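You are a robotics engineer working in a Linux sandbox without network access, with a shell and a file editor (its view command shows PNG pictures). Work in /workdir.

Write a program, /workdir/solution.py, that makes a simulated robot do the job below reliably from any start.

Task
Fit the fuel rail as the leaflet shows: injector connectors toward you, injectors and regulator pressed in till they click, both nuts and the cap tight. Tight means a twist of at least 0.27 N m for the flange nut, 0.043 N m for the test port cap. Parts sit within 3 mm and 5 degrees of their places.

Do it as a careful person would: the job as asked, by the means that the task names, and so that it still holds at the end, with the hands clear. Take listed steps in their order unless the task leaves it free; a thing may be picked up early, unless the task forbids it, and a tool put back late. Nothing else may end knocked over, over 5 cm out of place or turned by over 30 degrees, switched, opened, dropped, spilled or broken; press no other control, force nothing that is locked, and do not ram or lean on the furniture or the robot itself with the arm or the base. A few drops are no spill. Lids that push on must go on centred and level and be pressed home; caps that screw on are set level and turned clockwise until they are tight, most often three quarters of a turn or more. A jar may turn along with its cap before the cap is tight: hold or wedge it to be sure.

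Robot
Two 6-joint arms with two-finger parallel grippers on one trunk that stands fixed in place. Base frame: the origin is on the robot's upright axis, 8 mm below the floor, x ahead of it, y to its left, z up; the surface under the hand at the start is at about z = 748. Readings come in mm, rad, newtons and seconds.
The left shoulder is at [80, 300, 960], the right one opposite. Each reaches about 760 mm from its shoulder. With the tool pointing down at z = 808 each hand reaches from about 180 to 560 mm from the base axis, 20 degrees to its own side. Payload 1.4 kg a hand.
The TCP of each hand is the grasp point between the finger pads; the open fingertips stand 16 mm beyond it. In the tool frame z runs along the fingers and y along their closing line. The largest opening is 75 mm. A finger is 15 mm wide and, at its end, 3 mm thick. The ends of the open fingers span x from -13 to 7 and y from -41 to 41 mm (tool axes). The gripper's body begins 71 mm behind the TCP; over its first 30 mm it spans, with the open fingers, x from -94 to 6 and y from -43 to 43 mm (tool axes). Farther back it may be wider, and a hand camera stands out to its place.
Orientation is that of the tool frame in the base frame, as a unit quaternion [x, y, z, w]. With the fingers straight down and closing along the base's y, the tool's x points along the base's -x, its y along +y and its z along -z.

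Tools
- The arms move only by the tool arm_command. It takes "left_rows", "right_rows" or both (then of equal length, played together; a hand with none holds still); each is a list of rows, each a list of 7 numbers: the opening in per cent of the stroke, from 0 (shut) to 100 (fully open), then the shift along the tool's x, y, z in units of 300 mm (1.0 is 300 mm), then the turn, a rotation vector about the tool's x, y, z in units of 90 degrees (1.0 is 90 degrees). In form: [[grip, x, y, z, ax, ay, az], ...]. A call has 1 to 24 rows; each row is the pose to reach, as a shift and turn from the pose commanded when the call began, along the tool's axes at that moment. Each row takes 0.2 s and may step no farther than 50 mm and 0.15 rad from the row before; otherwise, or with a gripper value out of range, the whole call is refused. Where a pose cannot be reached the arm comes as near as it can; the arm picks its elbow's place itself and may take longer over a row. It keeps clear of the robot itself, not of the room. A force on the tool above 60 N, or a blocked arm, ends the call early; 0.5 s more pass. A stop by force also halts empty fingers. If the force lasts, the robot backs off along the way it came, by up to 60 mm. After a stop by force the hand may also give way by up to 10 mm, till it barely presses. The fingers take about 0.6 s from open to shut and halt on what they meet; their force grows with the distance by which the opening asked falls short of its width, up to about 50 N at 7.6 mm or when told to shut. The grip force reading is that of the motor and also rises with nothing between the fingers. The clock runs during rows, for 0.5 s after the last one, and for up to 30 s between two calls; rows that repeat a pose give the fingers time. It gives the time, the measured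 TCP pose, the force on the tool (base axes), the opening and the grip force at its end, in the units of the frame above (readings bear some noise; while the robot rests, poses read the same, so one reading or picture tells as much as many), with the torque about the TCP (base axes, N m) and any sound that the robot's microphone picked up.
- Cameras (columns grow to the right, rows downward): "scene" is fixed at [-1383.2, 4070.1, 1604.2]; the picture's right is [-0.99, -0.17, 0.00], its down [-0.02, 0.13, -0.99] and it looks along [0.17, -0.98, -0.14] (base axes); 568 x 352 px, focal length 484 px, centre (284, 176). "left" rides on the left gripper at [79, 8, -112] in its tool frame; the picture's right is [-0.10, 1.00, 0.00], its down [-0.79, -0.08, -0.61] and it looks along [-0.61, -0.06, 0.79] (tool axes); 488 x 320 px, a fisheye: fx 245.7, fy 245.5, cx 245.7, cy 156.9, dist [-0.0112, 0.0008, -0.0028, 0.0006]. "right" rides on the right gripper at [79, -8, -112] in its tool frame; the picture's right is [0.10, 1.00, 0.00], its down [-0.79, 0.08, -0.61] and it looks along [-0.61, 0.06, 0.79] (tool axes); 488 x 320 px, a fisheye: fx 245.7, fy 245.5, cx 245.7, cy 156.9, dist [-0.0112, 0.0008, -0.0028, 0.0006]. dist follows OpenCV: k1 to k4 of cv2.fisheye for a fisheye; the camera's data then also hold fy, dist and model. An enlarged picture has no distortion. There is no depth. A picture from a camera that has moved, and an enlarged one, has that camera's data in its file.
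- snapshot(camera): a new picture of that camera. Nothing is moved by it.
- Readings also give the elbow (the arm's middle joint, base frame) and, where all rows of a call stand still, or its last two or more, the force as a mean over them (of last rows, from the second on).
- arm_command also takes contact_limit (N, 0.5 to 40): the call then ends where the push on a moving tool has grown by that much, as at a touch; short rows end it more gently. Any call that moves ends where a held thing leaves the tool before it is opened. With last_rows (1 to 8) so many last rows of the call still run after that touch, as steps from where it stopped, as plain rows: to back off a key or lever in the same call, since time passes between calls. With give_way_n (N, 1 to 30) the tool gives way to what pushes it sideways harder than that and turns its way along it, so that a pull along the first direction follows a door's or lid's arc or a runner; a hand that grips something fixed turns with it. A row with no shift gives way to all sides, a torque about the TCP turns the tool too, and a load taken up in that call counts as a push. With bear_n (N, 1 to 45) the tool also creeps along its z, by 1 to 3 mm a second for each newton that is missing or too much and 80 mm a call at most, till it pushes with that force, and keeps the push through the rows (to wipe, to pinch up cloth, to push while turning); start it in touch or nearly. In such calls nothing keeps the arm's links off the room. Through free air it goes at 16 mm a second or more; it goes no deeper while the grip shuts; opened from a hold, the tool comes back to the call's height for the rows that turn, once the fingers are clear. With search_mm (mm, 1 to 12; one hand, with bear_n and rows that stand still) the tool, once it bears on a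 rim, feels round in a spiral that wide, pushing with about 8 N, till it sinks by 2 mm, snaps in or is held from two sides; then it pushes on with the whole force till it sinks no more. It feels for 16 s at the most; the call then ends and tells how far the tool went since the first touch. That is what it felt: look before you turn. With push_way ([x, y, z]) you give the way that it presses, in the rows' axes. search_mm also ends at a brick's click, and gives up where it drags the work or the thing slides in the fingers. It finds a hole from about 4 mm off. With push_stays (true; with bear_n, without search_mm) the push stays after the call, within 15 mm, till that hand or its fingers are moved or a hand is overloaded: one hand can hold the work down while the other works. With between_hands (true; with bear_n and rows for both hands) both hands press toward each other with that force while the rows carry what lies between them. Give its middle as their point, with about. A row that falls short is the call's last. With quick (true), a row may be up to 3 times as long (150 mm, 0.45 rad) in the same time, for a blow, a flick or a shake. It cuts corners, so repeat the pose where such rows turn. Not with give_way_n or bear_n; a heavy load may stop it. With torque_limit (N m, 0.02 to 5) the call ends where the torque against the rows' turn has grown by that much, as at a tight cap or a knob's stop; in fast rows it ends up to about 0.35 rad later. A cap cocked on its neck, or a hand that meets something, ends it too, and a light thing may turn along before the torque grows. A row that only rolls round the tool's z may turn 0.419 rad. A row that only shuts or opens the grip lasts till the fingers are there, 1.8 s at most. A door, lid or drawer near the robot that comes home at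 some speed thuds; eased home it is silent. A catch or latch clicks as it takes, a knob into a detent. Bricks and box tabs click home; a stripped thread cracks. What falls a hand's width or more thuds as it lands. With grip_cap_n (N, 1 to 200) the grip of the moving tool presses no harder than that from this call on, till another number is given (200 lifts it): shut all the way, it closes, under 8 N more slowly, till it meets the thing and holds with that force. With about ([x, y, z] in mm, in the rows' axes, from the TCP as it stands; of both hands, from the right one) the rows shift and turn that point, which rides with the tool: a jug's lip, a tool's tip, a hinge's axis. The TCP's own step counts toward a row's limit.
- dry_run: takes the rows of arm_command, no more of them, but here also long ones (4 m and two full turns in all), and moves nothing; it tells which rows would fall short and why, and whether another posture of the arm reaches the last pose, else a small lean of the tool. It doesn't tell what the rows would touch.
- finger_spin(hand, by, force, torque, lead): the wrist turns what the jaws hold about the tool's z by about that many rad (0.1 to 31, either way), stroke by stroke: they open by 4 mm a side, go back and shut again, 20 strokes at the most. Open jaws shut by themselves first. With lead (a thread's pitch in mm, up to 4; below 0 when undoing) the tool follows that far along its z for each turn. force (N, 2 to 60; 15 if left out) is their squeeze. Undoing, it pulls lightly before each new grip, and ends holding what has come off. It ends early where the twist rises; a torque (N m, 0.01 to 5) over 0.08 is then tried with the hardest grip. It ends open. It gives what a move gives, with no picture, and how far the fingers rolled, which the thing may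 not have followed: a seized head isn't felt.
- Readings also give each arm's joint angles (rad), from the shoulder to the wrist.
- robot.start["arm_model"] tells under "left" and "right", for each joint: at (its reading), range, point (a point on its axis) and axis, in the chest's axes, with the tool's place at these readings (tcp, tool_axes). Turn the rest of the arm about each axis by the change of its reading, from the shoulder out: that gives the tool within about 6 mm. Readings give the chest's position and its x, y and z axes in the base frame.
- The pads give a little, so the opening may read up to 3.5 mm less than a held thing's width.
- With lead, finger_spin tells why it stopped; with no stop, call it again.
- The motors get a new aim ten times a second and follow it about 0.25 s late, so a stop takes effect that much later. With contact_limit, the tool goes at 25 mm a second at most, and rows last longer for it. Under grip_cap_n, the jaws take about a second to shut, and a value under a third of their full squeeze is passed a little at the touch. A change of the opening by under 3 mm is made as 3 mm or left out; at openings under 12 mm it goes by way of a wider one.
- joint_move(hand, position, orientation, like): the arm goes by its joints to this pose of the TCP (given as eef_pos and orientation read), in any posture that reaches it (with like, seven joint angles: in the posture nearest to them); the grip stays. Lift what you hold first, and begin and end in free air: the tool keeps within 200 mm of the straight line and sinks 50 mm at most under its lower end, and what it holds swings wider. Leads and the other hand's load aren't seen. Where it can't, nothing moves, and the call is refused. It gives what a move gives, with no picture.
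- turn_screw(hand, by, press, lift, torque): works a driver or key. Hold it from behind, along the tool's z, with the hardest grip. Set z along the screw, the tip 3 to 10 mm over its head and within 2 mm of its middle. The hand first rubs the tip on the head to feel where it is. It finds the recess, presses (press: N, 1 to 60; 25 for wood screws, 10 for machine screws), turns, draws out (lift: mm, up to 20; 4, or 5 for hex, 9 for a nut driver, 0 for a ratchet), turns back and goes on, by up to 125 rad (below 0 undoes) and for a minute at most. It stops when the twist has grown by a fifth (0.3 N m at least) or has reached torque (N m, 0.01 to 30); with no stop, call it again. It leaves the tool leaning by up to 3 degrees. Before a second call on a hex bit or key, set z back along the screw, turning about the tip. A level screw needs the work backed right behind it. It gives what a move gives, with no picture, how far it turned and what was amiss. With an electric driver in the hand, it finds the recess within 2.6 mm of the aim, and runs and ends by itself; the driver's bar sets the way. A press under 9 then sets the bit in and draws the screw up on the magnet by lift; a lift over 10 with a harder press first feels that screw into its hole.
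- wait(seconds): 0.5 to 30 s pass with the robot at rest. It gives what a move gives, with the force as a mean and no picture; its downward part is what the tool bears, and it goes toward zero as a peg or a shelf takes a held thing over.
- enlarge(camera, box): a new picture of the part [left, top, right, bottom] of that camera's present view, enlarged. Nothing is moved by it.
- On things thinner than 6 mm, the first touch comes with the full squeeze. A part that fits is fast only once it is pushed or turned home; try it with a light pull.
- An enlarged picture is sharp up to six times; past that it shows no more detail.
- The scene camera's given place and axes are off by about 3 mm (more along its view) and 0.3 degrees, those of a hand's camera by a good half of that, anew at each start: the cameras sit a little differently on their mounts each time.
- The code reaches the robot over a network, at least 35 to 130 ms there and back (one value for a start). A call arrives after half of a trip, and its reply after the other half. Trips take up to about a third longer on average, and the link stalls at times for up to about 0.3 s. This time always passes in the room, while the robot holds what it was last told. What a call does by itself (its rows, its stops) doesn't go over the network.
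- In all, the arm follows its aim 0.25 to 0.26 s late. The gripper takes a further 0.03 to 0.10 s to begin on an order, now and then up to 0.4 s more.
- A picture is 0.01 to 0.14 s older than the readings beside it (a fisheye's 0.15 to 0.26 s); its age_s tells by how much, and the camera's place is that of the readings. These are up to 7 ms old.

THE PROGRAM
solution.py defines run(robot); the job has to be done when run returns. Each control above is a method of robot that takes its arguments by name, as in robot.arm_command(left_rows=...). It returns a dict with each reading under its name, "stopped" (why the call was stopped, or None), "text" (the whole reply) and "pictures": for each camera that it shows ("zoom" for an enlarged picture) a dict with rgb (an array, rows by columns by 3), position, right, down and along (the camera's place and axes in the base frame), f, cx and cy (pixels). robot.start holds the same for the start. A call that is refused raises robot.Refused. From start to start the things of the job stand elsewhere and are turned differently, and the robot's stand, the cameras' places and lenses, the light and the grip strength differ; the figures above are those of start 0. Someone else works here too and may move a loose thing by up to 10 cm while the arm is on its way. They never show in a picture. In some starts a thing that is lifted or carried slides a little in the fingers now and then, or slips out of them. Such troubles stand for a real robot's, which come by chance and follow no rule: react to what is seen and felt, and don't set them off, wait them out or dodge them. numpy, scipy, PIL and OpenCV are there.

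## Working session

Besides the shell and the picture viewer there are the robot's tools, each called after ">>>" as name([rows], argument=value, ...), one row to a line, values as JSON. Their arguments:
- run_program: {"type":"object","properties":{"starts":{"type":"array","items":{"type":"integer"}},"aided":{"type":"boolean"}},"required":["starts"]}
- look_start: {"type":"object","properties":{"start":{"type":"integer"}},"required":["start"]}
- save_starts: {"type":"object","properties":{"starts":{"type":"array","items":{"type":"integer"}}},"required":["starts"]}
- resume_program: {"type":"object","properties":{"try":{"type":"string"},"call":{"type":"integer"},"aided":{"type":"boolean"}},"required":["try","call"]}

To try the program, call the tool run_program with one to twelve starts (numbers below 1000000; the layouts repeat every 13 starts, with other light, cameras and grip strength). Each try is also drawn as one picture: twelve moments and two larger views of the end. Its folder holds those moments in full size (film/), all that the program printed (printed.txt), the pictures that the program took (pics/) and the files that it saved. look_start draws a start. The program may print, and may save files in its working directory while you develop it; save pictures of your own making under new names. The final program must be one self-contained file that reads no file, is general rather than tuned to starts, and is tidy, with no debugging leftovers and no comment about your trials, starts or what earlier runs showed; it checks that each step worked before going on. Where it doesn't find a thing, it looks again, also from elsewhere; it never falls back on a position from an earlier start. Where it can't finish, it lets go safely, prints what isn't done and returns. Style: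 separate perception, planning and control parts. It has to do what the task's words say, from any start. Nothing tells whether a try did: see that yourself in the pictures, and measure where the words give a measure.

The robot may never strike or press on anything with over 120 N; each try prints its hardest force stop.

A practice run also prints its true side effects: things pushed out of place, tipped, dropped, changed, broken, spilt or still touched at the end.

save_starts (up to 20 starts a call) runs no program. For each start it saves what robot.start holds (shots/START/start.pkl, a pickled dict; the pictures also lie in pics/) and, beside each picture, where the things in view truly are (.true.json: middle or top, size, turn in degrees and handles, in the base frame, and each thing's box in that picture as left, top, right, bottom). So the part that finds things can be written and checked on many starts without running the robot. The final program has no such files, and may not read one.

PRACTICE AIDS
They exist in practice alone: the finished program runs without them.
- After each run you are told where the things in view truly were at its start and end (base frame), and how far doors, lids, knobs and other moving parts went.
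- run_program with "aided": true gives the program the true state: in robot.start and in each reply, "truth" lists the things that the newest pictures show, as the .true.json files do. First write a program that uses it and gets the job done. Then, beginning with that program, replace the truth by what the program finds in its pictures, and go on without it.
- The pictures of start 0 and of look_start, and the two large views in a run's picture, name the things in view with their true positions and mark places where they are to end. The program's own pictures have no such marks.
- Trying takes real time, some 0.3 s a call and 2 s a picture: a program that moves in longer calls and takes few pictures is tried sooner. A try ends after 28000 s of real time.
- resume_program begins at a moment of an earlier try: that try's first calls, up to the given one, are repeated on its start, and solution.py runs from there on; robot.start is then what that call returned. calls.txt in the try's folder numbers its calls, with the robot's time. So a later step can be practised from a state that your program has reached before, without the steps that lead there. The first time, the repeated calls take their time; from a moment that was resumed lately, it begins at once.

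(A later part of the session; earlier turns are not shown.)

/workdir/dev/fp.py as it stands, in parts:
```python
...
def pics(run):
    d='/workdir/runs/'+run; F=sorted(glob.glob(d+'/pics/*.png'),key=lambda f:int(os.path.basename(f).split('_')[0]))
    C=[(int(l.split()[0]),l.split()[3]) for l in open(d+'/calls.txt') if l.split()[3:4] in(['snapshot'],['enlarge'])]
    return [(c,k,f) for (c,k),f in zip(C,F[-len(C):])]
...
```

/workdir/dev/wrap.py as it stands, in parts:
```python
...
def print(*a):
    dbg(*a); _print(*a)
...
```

View /workdir/pics/a.png

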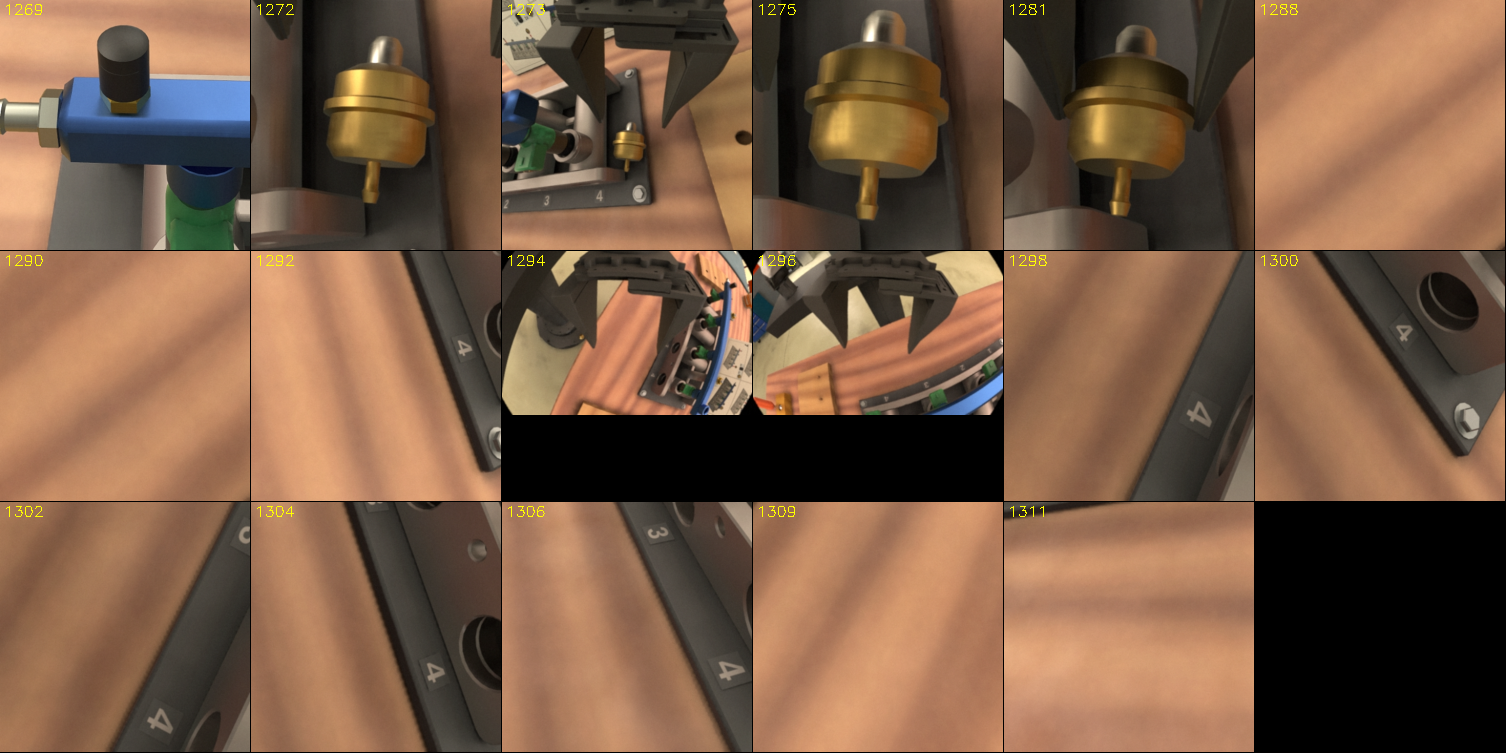

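```bash
cd /workdir && cat > dev/show.py <<'E'
import re,sys,glob
for n in sys.argv[1:]:
    for f in sorted(glob.glob('/workdir/src/*.py')):
        m=re.search(r'^( *)(def|class) '+n+r'\b.*?(?=^\1(def |class |@)|^class |^def |\Z)',open(f).read(),re.S|re.M)
        if m: print(m.group(0).rstrip())
E
grep -n "    def " src/k_handling.py src/l_job.py | awk '{printf "%s ",$3}' | sed 's/(self[,)]*:*//g'; echo; python3 dev/show.py let_go set_down lay_down stations bring attempt grip glide
```

```text
__init__ middle outline(thing): see register anchor shift_both(shift): check_load range_load review view_part register_host follow_host find_anew relocate mouths post_viewers sight __init__ go_to home_in(arm, plan room grasp goal(back): get_off_flange(arm, trim_pinch(arm, twist inspect_load lift deliver leave aim(arm, set_down enter move(height, dip(): astray(): lower bear_down(arm, wiggle(arm): tamp let_go put_aside draw shove retreat(arm): swing holds_fast(arm): start_thread tighten swing_back run_down screw_on __init__ seats free_seats in_seat taking_cost fit_seal click_in fit_spacer hand_over pick_up fit_rail misfit judge fit free_hand recover attempt bring rake loose fit_all rank(part, hemmed_in fetch lay_out look_round put_back put_straight_down wind_up undone 
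    def let_go(self, arm, opening):
        arm.load.part.frame = arm.held.frame
        if arm.load.snapped and arm.load.part.kind in CLICKING:
            self.clicked.add(arm.load.part)
        gap, arm.load = (opening - arm.load.width) / 2, None
        arm.relax()
        rows = np.vstack([arm.intended] * 2)
        with suppress(Setback):
            rows = np.vstack([arm.intended, arm.line(opened(arm.tool, gap), 2)])
        arm.play(settling(rows), np.r_[np.linspace(arm.width + 4, opening, len(rows)), opening], free=False)
        self.retreat(arm)
    def set_down(self, arm, hop):
        berth = hop.berth
        self.go_to(arm, shifted(self.aim(arm, berth.frame, berth.frame @ hop.put_grip), (berth.depth + HOVER) * Z))
        if berth.host:
            self.enter(arm, berth)
        else:
            arm.glide(self.aim(arm, shifted(berth.frame, 5 * Z)))
def stations(world, part, seat):
    """Berths at which a part may be put down to be taken up anew."""
    scale, yaws = world.scale, pose(axes=rot(2, np.arange(12) * np.pi / 6))

    def lying(rests, fee):
        return [Berth(pose(spot) @ yaw @ pose(scale * place_of(rest), axes_of(rest)), fee)
                for spot in flat_spots(world, part, 34) for rest in rests for yaw in yaws]

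    def empty(place):
        return all(length((thing.place - place)[:2]) > 25 for thing in world.of_kind(part.kind) if thing is not part)

    if part.kind == 'injector':
        holes = [(block, block.point(hole - NOZZLE * Z), 0.9) for block in world.of_kind('seal block')
                 for hole in INJECTOR_HOLES]
        holes += [(world.manifold, place, 0.4 if length(place - place_of(seat.frame)) > 5 else -0.4)
                  for place in world.manifold.point(SEATS['injector'])]
        return lying([lying_injector(side) for side in (-1, 1)], 0.1) + [
            Berth(pose(place) @ yaw, fee, host, seat.depth) for host, place, fee in holes if empty(place) for yaw in yaws]
    if part.kind == 'regulator':
        return lying([pose((-27.5, 0, 19.8), rot(1, np.pi / 2))], 1.0) + [
            Berth(pose(block.point(REGULATOR_HOLE - SPIGOT * Z)), 0.3, block, seat.depth)
            for block in world.of_kind('parts block')]
    if part.kind == 'rail':
        turns = pose(axes=rot(2, np.array([0, 160, 170, 180, 190, 200]) * DEG))
        frames = (shifted(world.home(part), level_grid((-105, -60), (75, 60), 15, 0))[:, None] @ turns).reshape(-1, 4, 4)
        cups, bulk = (placed(frames, scale * points) for points in (np.outer(BOSS_Y, Y), part.shape.balls[:, :3]))
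        room = np.min([thing.distance(bulk.reshape(-1, 3)) for thing in world.without(part)], axis=0).reshape(len(frames), -1)
        merits = (np.minimum(room.min(axis=1), 45) - 17) * world.over_table(cups).all(axis=1)
        return [Berth(frame, 0.5) for frame in frames[summits(cups.reshape(len(frames), -1), merits, 70, 30)]]
    return [Berth(pose(spot) @ yaw, 0.1) for spot in flat_spots(world, part, 15) for yaw in yaws[:1 + (part.kind == 'nut')]]
    def bring(self, part, *berths):
        self.leave(*self.deliver(part, *berths))
    def attempt(self, part, step, *arguments):
        """Tells whether a step with a part ran without a setback."""
        self.stance = None
        try:
            step(part, *arguments)
            return True
        except TROUBLES as setback:
            dbg('SETBACK', setback, '' if isinstance(setback, Setback) else 'CRASH ' + traceback.format_exc()[-900:])  #dev
            if self.stance is not None and not isinstance(setback, NoGrip):
                self.world.mishaps.append((self.stance, 0.8 if isinstance(setback, Bump) else 0.25))
            with suppress(*TROUBLES):
                self.recover(part, setback)
            return False
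    def grip(self, opening, **options):
        self._send(np.array([self.command] * 3), np.full(3, float(opening)), options)
    def glide(self, goal, opening=None, pace=8.0, point=ORIGIN, free=True):
        self.relax()
        rows = self.line(goal, pace, point)
        self.play(settling(rows), opening, free=free)
```

```bash
cd /workdir; python3 dev/show.py deliver leave lower retreat flat_spots over_table opened settling play line recover; grep -n "def regulator_shape" -A12 src/c_things.py; grep -h "plan regulator" runs/06[0-6]*/dbg.txt | cut -c1-110 | awk '{$1="";$2="";$3="";print}' | grep -c ly;  grep -h "plan regulator" runs/06[0-6]*/dbg.txt | wc -l; grep -l "FETCH regulator" runs/06[0-6]*/dbg.txt | wc -l;  grep "plan regulator" runs/06[0-6]*/dbg.txt | grep ly | cut -c6-130
```

```text
    def deliver(self, part, *goals):
        """Moves a part, by as many hops as it takes, until it is held in the mouth of one of the berths."""
        for _ in range(10):
            arm = self.holder()
            hop = self.plan(part, goals, arm)
            if arm:
                self.set_down(arm, hop)
            elif not (arm := self.grasp(part, hop)):
                continue
            elif part in self.clicked or not (part.kind in CLICKING and hop.berth.holds(part) and self.twist(arm, hop.berth)):
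                hop = self.lift(arm, hop, goals)
                self.clicked.discard(part)
                self.set_down(arm, hop)
            self.park(self.other(arm))
            if hop.berth in goals:
                return arm, hop
            self.leave(arm, hop)
        raise Setback(f'the {part.kind} cannot be taken as its place needs it')
    def leave(self, arm, hop):
        """Lowers the load into the hop's berth and lets go of it."""
        part, berth = arm.load.part, hop.berth
        self.lower(arm, berth, -1.5)
        self.let_go(arm, hop.put_opening)
        if berth.host:
            part.frame = pose(place_of(berth.frame), axes_of(part.frame))
            self.review(arm, part, berth.host, spread((0.5, 0.5, 3), (2, 2, 8)))
        else:
            part.frame = self.world.rested(part).frame
    def lower(self, arm, berth, height):
        """Goes down until the load is at that height over its pose in the berth; where it sticks, it is wiggled.

        The soft wrist turns friction from below into a push aside, which jams; so a force straight down leads the way.
        """
        tip, goal = place_of(arm.load.frame), shifted(arm.tool, (place_of(berth.frame) - arm.held.place + height)[2] * Z)
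        for force in (2 * bool(berth.host), 4, 6, 8):
            arm.relax()
            if force > 4:
                self.wiggle(arm)
                arm.relax()
            rows = settling(arm.line(goal, 4))
            to_go = np.abs(arm.model.tool(rows)[:, 2, 3] - goal[2, 3])
            leads = np.minimum(force, to_go / arm.kinematics.sag(arm.q))
            arm.play(rows, None, np.outer(leads, arm.preload(arm.q, np.r_[-Z, ORIGIN], tip)), free=False)
            dbg('  lowered', arm.held.place - place_of(berth.frame), arm.force)  #dev
            if arm.shortfall(tip)[2] > height - 5 or not berth.host:
                return
        raise Setback(f'the {arm.load.part.kind} sticks on its way in')
    def retreat(arm):
        """Draws an open hand back along its fingers, as far as the arm can.

        Fingertips that don't open are wedged in a hole, and come out only once they are shut a little.
        """
        opening = arm.asked
        if arm.width < opening - 8:
            arm.grip(opening)
        if arm.width < opening - 8:
            dbg('  WEDGED')  #dev
            with suppress(Setback):
                arm.grip(max(arm.width - 3, 0))
                arm.glide(shifted(arm.tool, 5 * Z), pace=3, free=False)
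            arm.grip(opening)
        for back in (BACK_OFF, 25, 12):
            with suppress(Setback):
                return arm.glide(arm.tool @ pose(-back * Z))
def flat_spots(world, part, radius):
    """Free, level places between and on the things."""
    others, spots = world.without(part), level_grid((260, -600), (620, 600), 12, 0)
    spots = world.ground(spots[world.over_table(spots, 25)])
    rims = world.ground((spots[:, None] + ring_points(radius, [0], 8)).reshape(-1, 3)).reshape(len(spots), 8, 3)
    spots = spots[(np.abs(rims[..., 2] - spots[:, 2:]).max(axis=1) < 1.5) & (world.manifold.distance(spots) > 3)]
    room = np.min([thing.distance(spots + 30 * Z, 100) for thing in others if 'block' not in thing.kind], axis=0)
    for block in world.of_kind('seal block', 'parts block'):
        bumps = [thing.place for thing in load_of(block)]
        holes = block.point(INJECTOR_HOLES if block.kind == 'seal block' else [REGULATOR_HOLE])
        room = np.minimum(room, length(spots[:, None] - np.vstack([bumps, holes] if radius < 30 else bumps)).min(axis=1) + 8)
    spots, room = spots[room > radius + 18], room[room > radius + 18]
    return spots[summits(spots, np.minimum(room, radius + 50) / 150 + 3 - length(spots[:, :2] - (360, 0)) / 300, 85, 12)]
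    def over_table(self, points, margin=0.0):
        return (points[..., :2] @ self.table_sides[:, :2].T + self.table_sides[:, 2]).max(axis=-1) < -margin
def opened(tools, gap):
    """The poses for fingers that stand off by gap: drawn back so that the lower one keeps its height."""
    back = gap * np.minimum(np.abs(tools[..., 2, 1]) / np.maximum(-tools[..., 2, 2], 0.1), 1.2)
    return tools @ pose(-np.multiply.outer(back, Z))
def settling(rows):
    """The rows with the last one repeated, for the arm to come to rest."""
    return np.vstack([rows, rows[-1]])
    def play(self, path, openings=None, preloads=0.0, free=True, **options):
        """Runs through rows of joint readings, with the fingers' openings and the joints' preloads.

        free tells that the hand ends without touching anything.
        """
        openings = np.broadcast_to(self.asked if openings is None else openings, len(path))
        preloads = np.broadcast_to(preloads, np.shape(path))
        ramp = np.linspace(self.pushing, preloads[0], int(travel_length(self.pushing, preloads[0]) / 4) + 2)[1:-1]
        path, preloads = np.vstack([self.intended] * len(ramp) + [path]), np.vstack([ramp, preloads])
        openings = np.r_[[self.asked] * len(ramp), openings]
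        for rows in np.array_split(np.arange(len(path)), -(-len(path) // 24)):
            self.called = self.intended
            self._send(np.array([self._lead(path[row], preloads[row]) for row in rows]), openings[rows], options)
        if not preloads.any() and length(difference(self.intended_tool, self.tool)[3:]) > 6 * DEG:
            self.relax()
            raise Bump(f'something holds the {self.side} hand back')
        if free:
            self._track_command()
    def line(self, a, b):
        a, b = np.array(a, float), np.array(b, float)
        span = length(b - a)
        self._mark(a + self._stations(span)[:, None] * (b - a), unit(b - a), span)
    def line(self, goal, pace=8.0, point=ORIGIN):
        """Rows that take a point of the tool on a straight line to where it is at the goal pose."""
        start = self.intended_tool @ pose(point)
        steps = np.linspace(0, 1, 16)[:, None] * difference(goal @ pose(point), start)
        return self.rows(nudged(start, steps) @ pose(-point), pace)
    def recover(self, part, setback):
        """Lifts a part that is still held; else frees the hands, looks for the part and gets it within reach."""
        arm, lost = self.holder(), isinstance(setback, LostGrip)
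        self.slips[part] += lost
        self.setbacks[part] += 1
        if arm and arm.width > 0.77 * arm.load.width and not (lost and part.kind == 'seal'):
            with suppress(Setback):
                arm.glide(shifted(arm.tool, 22 * Z), free=False)
            arm.load.setbacks, arm.load.snapped = arm.load.setbacks + 1, False
            if part.kind in LONG or arm.load.setbacks < 3 and not isinstance(setback, NoGrip):
                return
            self.put_aside(arm)
        for arm in self.arms.values():
            self.free_hand(arm)
        self.relocate(part)
        stuck = isinstance(setback, NoGrip) or self.setbacks[part] > 2
        if stuck and part.kind not in LONG and not self.in_seat(part) and self.taking_cost(part, self.world) > 2.5:
            self.rake(part)
109:def regulator_shape():
110-    shape = Shape()
111-    shape.lathe(ORIGIN, Z, [(0, 0, ''), (4.5, 0, 'o|'), (6.4, 3.2, '|'), (6.4, SPIGOT, 'o'), (10.6, SPIGOT, '|'),
112-                            (17.2, 16.2, 'o|'), (17.2, 25.8, 'o'), (19.8, 25.8, 'o|'), (19.8, 29.1, 'o'),
113-                            (17.1, 29.1, 'o|'), (17.1, 39.8, '|'), (13.9, 44.2, 'o'), (2.3, 44.2, '|'),
114-                            (2.3, 53.1, ''), (3.1, 53.1, '|'), (2.1, 57.2, 'o'), (0, 57.2, '')])
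115-    for radius, low, high in ((6.4, 0, SPIGOT), (13, SPIGOT, 44.2), (17.2, 16, 40.5), (19.8, 25.8, 29.1),
116-                              (3, 44.2, 57.2)):
117-        shape.rod(ORIGIN, Z, radius, low, high)
118-    return shape
119-
120-
121-def injector_shape():
12
84
11
060_start115/dbg.txt:[1158]  plan regulator 5.04 Rw40@2,28(35/35>0/0)ly401,11 Rw34@1,38(30/0>59/0)
061_start119/dbg.txt:[1095]  plan regulator 4.43 Rw40@2,29(29/25>14/0)ly392,-204 Rw34@1,38(30/0>59/0)
061_start123/dbg.txt:[1201]  plan regulator 5.11 Rw13@0,2(29/29>14/0)ly368,-21 Rw34@1,38(30/0>59/0)
062_start128/dbg.txt:[1157]  plan regulator 5.30 Rw13@0,2(42/42>0/0)ly416,-93 Rw34@1,38(30/0>59/0)
062_start131/dbg.txt:[1215]  plan regulator 5.10 Rw13@2,2(33/13>45/0)ly272,-158 Rw34@1,37(30/0>59/0)
062_start131/dbg.txt:[1224]  plan regulator 4.22 Rw13@8,0(39/15>50/0)ly393,-490 Rw34@0,38(9/0>80/0)
062_start132/dbg.txt:[1124]  plan regulator 4.54 Rw40@2,29(29/25>14/0)ly355,20 Rw34@0,38(9/0>80/0)
064_start134/dbg.txt:[1353]  plan regulator 5.45 Rw34@0,38(41/40>10/0)ly391,-13 Rw34@1,37(30/0>59/0)
066_start144/dbg.txt:[1194]  plan regulator 4.75 Rw13@0,3(14/3>14/0)ly272,-170 Rw34@1,37(30/0>59/0)
066_start145/dbg.txt:[1086]  plan regulator 4.50 Rw40@2,29(33/30>14/0)ly392,-204 Rw34@1,38(30/0>59/0)
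066_start147/dbg.txt:[1410]  plan regulator 5.50 Rw40@2,27(37/34>15/0)ly393,-119 Rw34@1,37(30/0>59/0)
066_start150/dbg.txt:[1143]  plan regulator 4.30 Rw40@1,29(21/15>14/0)ly404,-82 Rw34@1,37(30/0>59/0)
```

```bash
cd /workdir && d(){ sed -n "$2,$3p" runs/$1/calls.txt | awk 'NR>1{printf "%s:%.1f%s ",$1,$2-t,substr($4,1,1)}{t=$2}'; echo; }; d 074_start171 1275 1292; d 070_start154 1139 1157; d 066_start145 1091 1108; python3 - <<'E'
import pickle,json,sys,numpy as np
sys.path.insert(0,'dev'); import fp
np.set_printoptions(precision=1,suppress=True,linewidth=160)
for c,k,f in fp.pics('074_start171'):
    if 1281<=c<=1292:
        d=json.load(open(f[:-4]+'.json')); r=np.array(d['along'])+(244-d['cx'])/d['f']*np.array(d['right'])+(244-d['cy'])/d['f']*np.array(d['down']); p=np.array(d['position']); print(c,p,d['along'],p+r*(755-p[2])/r[2])
for run,c0 in (('060_start115',1158),('061_start119',1095),('062_start132',1124),('064_start134',1353),('066_start145',1086),('066_start147',1410),('066_start150',1143)):
    L=[l for l in open(f'runs/{run}/dbg.txt') if l[0]=='[' and c0+6<int(l[1:l.index(']')])<c0+26 and ('see' in l or 'lowered' in l)]
    k=[i for i,l in enumerate(L) if 'lowered' in l][0]
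    print(run,' || '.join(' '.join(l.split()) for l in L[k:k+3]))
log,N=pickle.load(open('runs/066_start145/log.pkl','rb'))
for e in log:
    if 1094<e['call']<1106 and e['name']=='arm_command': print(e['call'],len(e['kw']['right_rows']),e['reply']['right_eef_pos'],e['reply']['right_width'])
E
python3 dev/show.py lift free_hand _send
```

```text
1276:2.2a 1277:1.4a 1278:1.2a 1279:2.0a 1280:2.4a 1281:0.0e 1282:6.2a 1283:4.2a 1284:4.2a 1285:1.2a 1286:2.6a 1287:2.5a 1288:0.0e 1289:3.6a 1290:0.0e 1291:6.0a 1292:0.1e 
1140:2.3a 1141:1.4a 1142:1.4a 1143:2.4a 1144:2.4a 1145:0.2e 1146:4.5a 1147:3.4a 1148:1.6a 1149:1.9a 1150:1.4a 1151:2.6a 1152:5.3a 1153:5.1a 1154:0.1e 1155:2.4a 1156:0.1e 1157:2.0a 
1092:0.0e 1093:2.3a 1094:1.4a 1095:1.4a 1096:2.6a 1097:2.3a 1098:0.1e 1099:3.9a 1100:3.2a 1101:1.6a 1102:1.7a 1103:1.4a 1104:2.7a 1105:5.6a 1106:5.2a 1107:0.1e 1108:2.4a 
1281 [ 437.5 -201.1  911. ] [0.5119, 0.2597, -0.8188] [ 509.7 -143.5  755. ]
1288 [ 367.6 -112.1 1009.4] [-0.1385, 0.2328, -0.9626] [369.1 -93.2 755. ]
1290 [ 365.  -104.4  988.2] [-0.2334, 0.3101, -0.9216] [365.7 -97.2 755. ]
1292 [211.9 -94.7 922.4] [0.7467, 0.2008, -0.6341] [372.5 -92.  755. ]
060_start115 [1172] lowered [ 0.49 0.66 -0.75] [ 0.2 -0.4 0.4] || [1177] see regulator m 0.70 n 494 [ 6.48 13.75 -3.36] [ 0.29 0.5 -0.4 ] || [1179] see regulator m 0.77 n 484 [ 0.36 0.44 -0.17] [ 0.09 0.12 -0.02]
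061_start119 [1109] lowered [-0.75 -0.09 -1.6 ] [-1.1 0. 1.8] || [1114] see regulator m 0.73 n 493 [ 9.53 -0.8 -2.43] [-0.34 -0.03 0.22] || [1116] see regulator m 0.70 n 494 [ 0.78 1.01 -2.86] [ 0.64 -0.01 -0.07]
062_start132 [1139] lowered [-0.37 -0.68 -2.17] [-3.4 -5.6 1.5] || [1144] see regulator m 0.75 n 496 [12.38 7.73 -2.72] [0.43 0.09 0.15] || [1146] see regulator m 0.75 n 539 [-0.52 0.03 -0.65] [-0. 0.07 -0.02]
064_start134 [1370] lowered [ 0.56 1.18 -0.35] [-0.9 -0.5 0.9] || [1374] see regulator m 0.74 n 497 [ 6.91 9.59 -3.81] [ 0.26 0.45 -0.71] || [1376] see regulator m 0.75 n 481 [-0. 0.13 0.36] [ 0.11 0.17 -0.03]
066_start145 [1102] lowered [-0.74 -0.31 -2.75] [0.4 1. 0. ] || [1107] see regulator m 0.75 n 491 [-9.96 -0.19 -2.77] [-0.55 0.03 0.66] || [1109] see regulator m 0.82 n 480 [0.28 0.65 0.48] [ 0.01 -0.01 0.11]
    def lift(self, arm, hop, goals):
        """Lifts the load; returns the hop, or another one if the part has shifted in the fingers."""
        arm.glide(shifted(arm.tool, LIFT * Z), pace=5)
        self.inspect_load(arm)
        strayed = difference(inverse(arm.load.frame), hop.held_grip)
        if hop.put_grip is None or length(strayed[:3]) > 4 or length(strayed[3:]) > 8 * DEG:
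            return self.plan(arm.load.part, goals, arm)
        return hop
    def free_hand(self, arm):
        """Opens a hand that holds nothing any more and takes it clear."""
        if arm.load:
            part = arm.load.part
            fall = self.world.ground(arm.held.middle[None])[0] - arm.held.middle + part.size.min() / 2 * Z
            part.frame, arm.load = shifted(arm.held.frame, fall * (fall[2] < -part.size.max() / 2)), None
        elif self.router(arm, arm.width).gaps(arm.q) > 10:
            return
        arm.relax()
        arm.play([arm.intended] * 3, min(arm.width + 12, FULL_OPENING), free=False)
        self.retreat(arm)
    def _send(self, commands, openings, options):
        jump = difference(commands[0], self.command)
        if (strides := max(length(jump[:3]) / 49, length(jump[3:]) / 0.148)) > 1:
            shares = np.linspace(0, 1, min(int(3 * strides), 24) + 1)[1:]
            self._send(nudged(self.command, np.outer(shares, jump)), np.full(len(shares), self.asked), {})
        steps = inverse(self.command) @ commands
        rows = np.column_stack([100 * openings / FULL_OPENING, place_of(steps) / 300,
                                rotation_vector(axes_of(steps)) / (np.pi / 2)])
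        try:
            reply = self.robot.arm_command(**{self.side + '_rows': rows.round(7).tolist()}, **options)
        except self.robot.Refused as refusal:
            self.relax()
            raise Setback(f'the {self.side} arm refused: {refusal}') from refusal
        self._read(reply)
        carried = block_diag(lever(place_of(commands[-1]) - place_of(self.command)), np.eye(6))
        self.command, self.asked = commands[-1], openings[-1]
        self.doubt = carried @ self.doubt @ carried.T + block_diag(spread(0.1, 0.03), np.diag(self.DROOP ** 2) / 16)
        if self.load and 'snap' in reply['text']:
            self.load.snapped = True
        leant_before, self.leaning = self.leaning, 'leant on' in reply['text']
        if reply['stopped'] or 'out of reach' in reply['text']:
            self._lose_command()
            why = reply['stopped'] or 'out of reach'
            raise (LostGrip if 'left the tool' in why else Bump)(f'the {self.side} arm was stopped: {why}')
        if self.leaning and not leant_before:
            self.relax()
            raise Bump(f'the {self.side} arm has brushed against something')Traceback (most recent call last):
  File "<stdin>", line 9, in <module>
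IndexError: list index out of range
```

```bash
cd /workdir && cmp solution.py dev/final_074.py && echo same && wc -l solution.py && python3 dev/show.py shove plan_shove rake
```

```text
same
3836 solution.py
    def shove(self, driver, berth, part, start):
        """Takes the driver from its berth, unless it is in hand, and pushes a part farther from its start."""
        if not (arm := self.holder() or self.draw(driver, berth)):
            return
        self.check_load(arm, [arm.look(self.outline(arm.held))], 1.5, 5, 0)
        push = plan_shove(self.world, self.calibration.models, arm.side, driver, arm.load.frame, part, part.middle - start)
        if not push:
            raise Setback(f'the {part.kind} cannot be pushed')
        dbg(' shove', self.world.manifold.local(part.middle), push.shift, '%.1f' % push.merit, push.outcome, truly(arm.robot, 'driver', arm.held.middle))  #dev
        self.go_to(arm, self.aim(arm, push.stops[0]))
        with suppress(Setback):
            self.register(arm, self.world.manifold, [arm.look(push.floor[None], 130)], push.floor, spread(2.5, 0.3), 9)
        nose = place_of(arm.load.frame)
        arm.glide(self.aim(arm, push.stops[1]), pace=6, point=nose)
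        down = arm.shortfall(nose)[2] > -8
        for stop in push.stops[[3, 4] if down else [0]]:
            dbg('  nose', self.world.manifold.local(arm.held.place), arm.shortfall(nose), arm.force)  #dev
            arm.glide(self.aim(arm, stop), pace=6, point=nose)
        part.frame = shifted(part.frame, 0.8 * down * push.outcome)
        self.find_anew(part)
        if part in self.world.things:
            self.relocate(part)
def plan_shove(world, models, side, driver, frame, part, drift):
    """The first push of the best way out that the driver, held at that frame, can follow to its end; or None."""
    world, options = copy(world), []
    world.things = world.without(part, driver)[1:]
    for shift, merit in ways_out(world, models, part, drift):
        rest = min(length(shift), 35) * unit(shift)
        first, last = (Shove(world, models[side], frame, part.at(shifted(part.frame, shift - way)), way) for way in (shift, rest))
        dbg('  way', shift, '%.1f %.1f %.1f' % (merit, first.merit, last.merit))  #dev
        if first.merit > -3:
            options.append((merit + min(first.merit - 3, 0) + np.clip(last.merit - 4.5, -8, 0), first))
        if first.merit > 2 and last.merit > 4:
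            break
    return max(options, key=lambda option: option[0])[1] if options else None
    def rake(self, part):
        """Pushes a part that is hard to take out into the open with the nut driver, and puts that back."""
        world, start = self.world, part.middle
        for stand, driver in zip(world.of_kind('stand'), world.of_kind('driver')):
            berth = Berth(load_of(stand)[0].frame, 0.0, stand, DRIVER_DEPTH * stand.scale)
            outcomes = Counter()
            while (outcomes[True] < MOST_SHOVES and outcomes[False] < 4 and {part, driver} <= set(world.things)
                   and self.taking_cost(part, world) > 1.3 + 0.1 * outcomes[True]):
                outcomes[self.attempt(driver, self.shove, berth, part, start)] += 1
            for _ in range(MOST_ATTEMPTS):
                astray = self.holder() or driver in world.things and not berth.holds(driver)
                if astray and not self.attempt(driver, self.bring, berth):
                    with suppress(*TROUBLES):
                        self.follow_host(berth)
```

>>> save_starts(starts=[155])

```text
shots/155: start.pkl, pics/000_scene.true.json, pics/000_right.true.json, pics/000_left.true.json
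```

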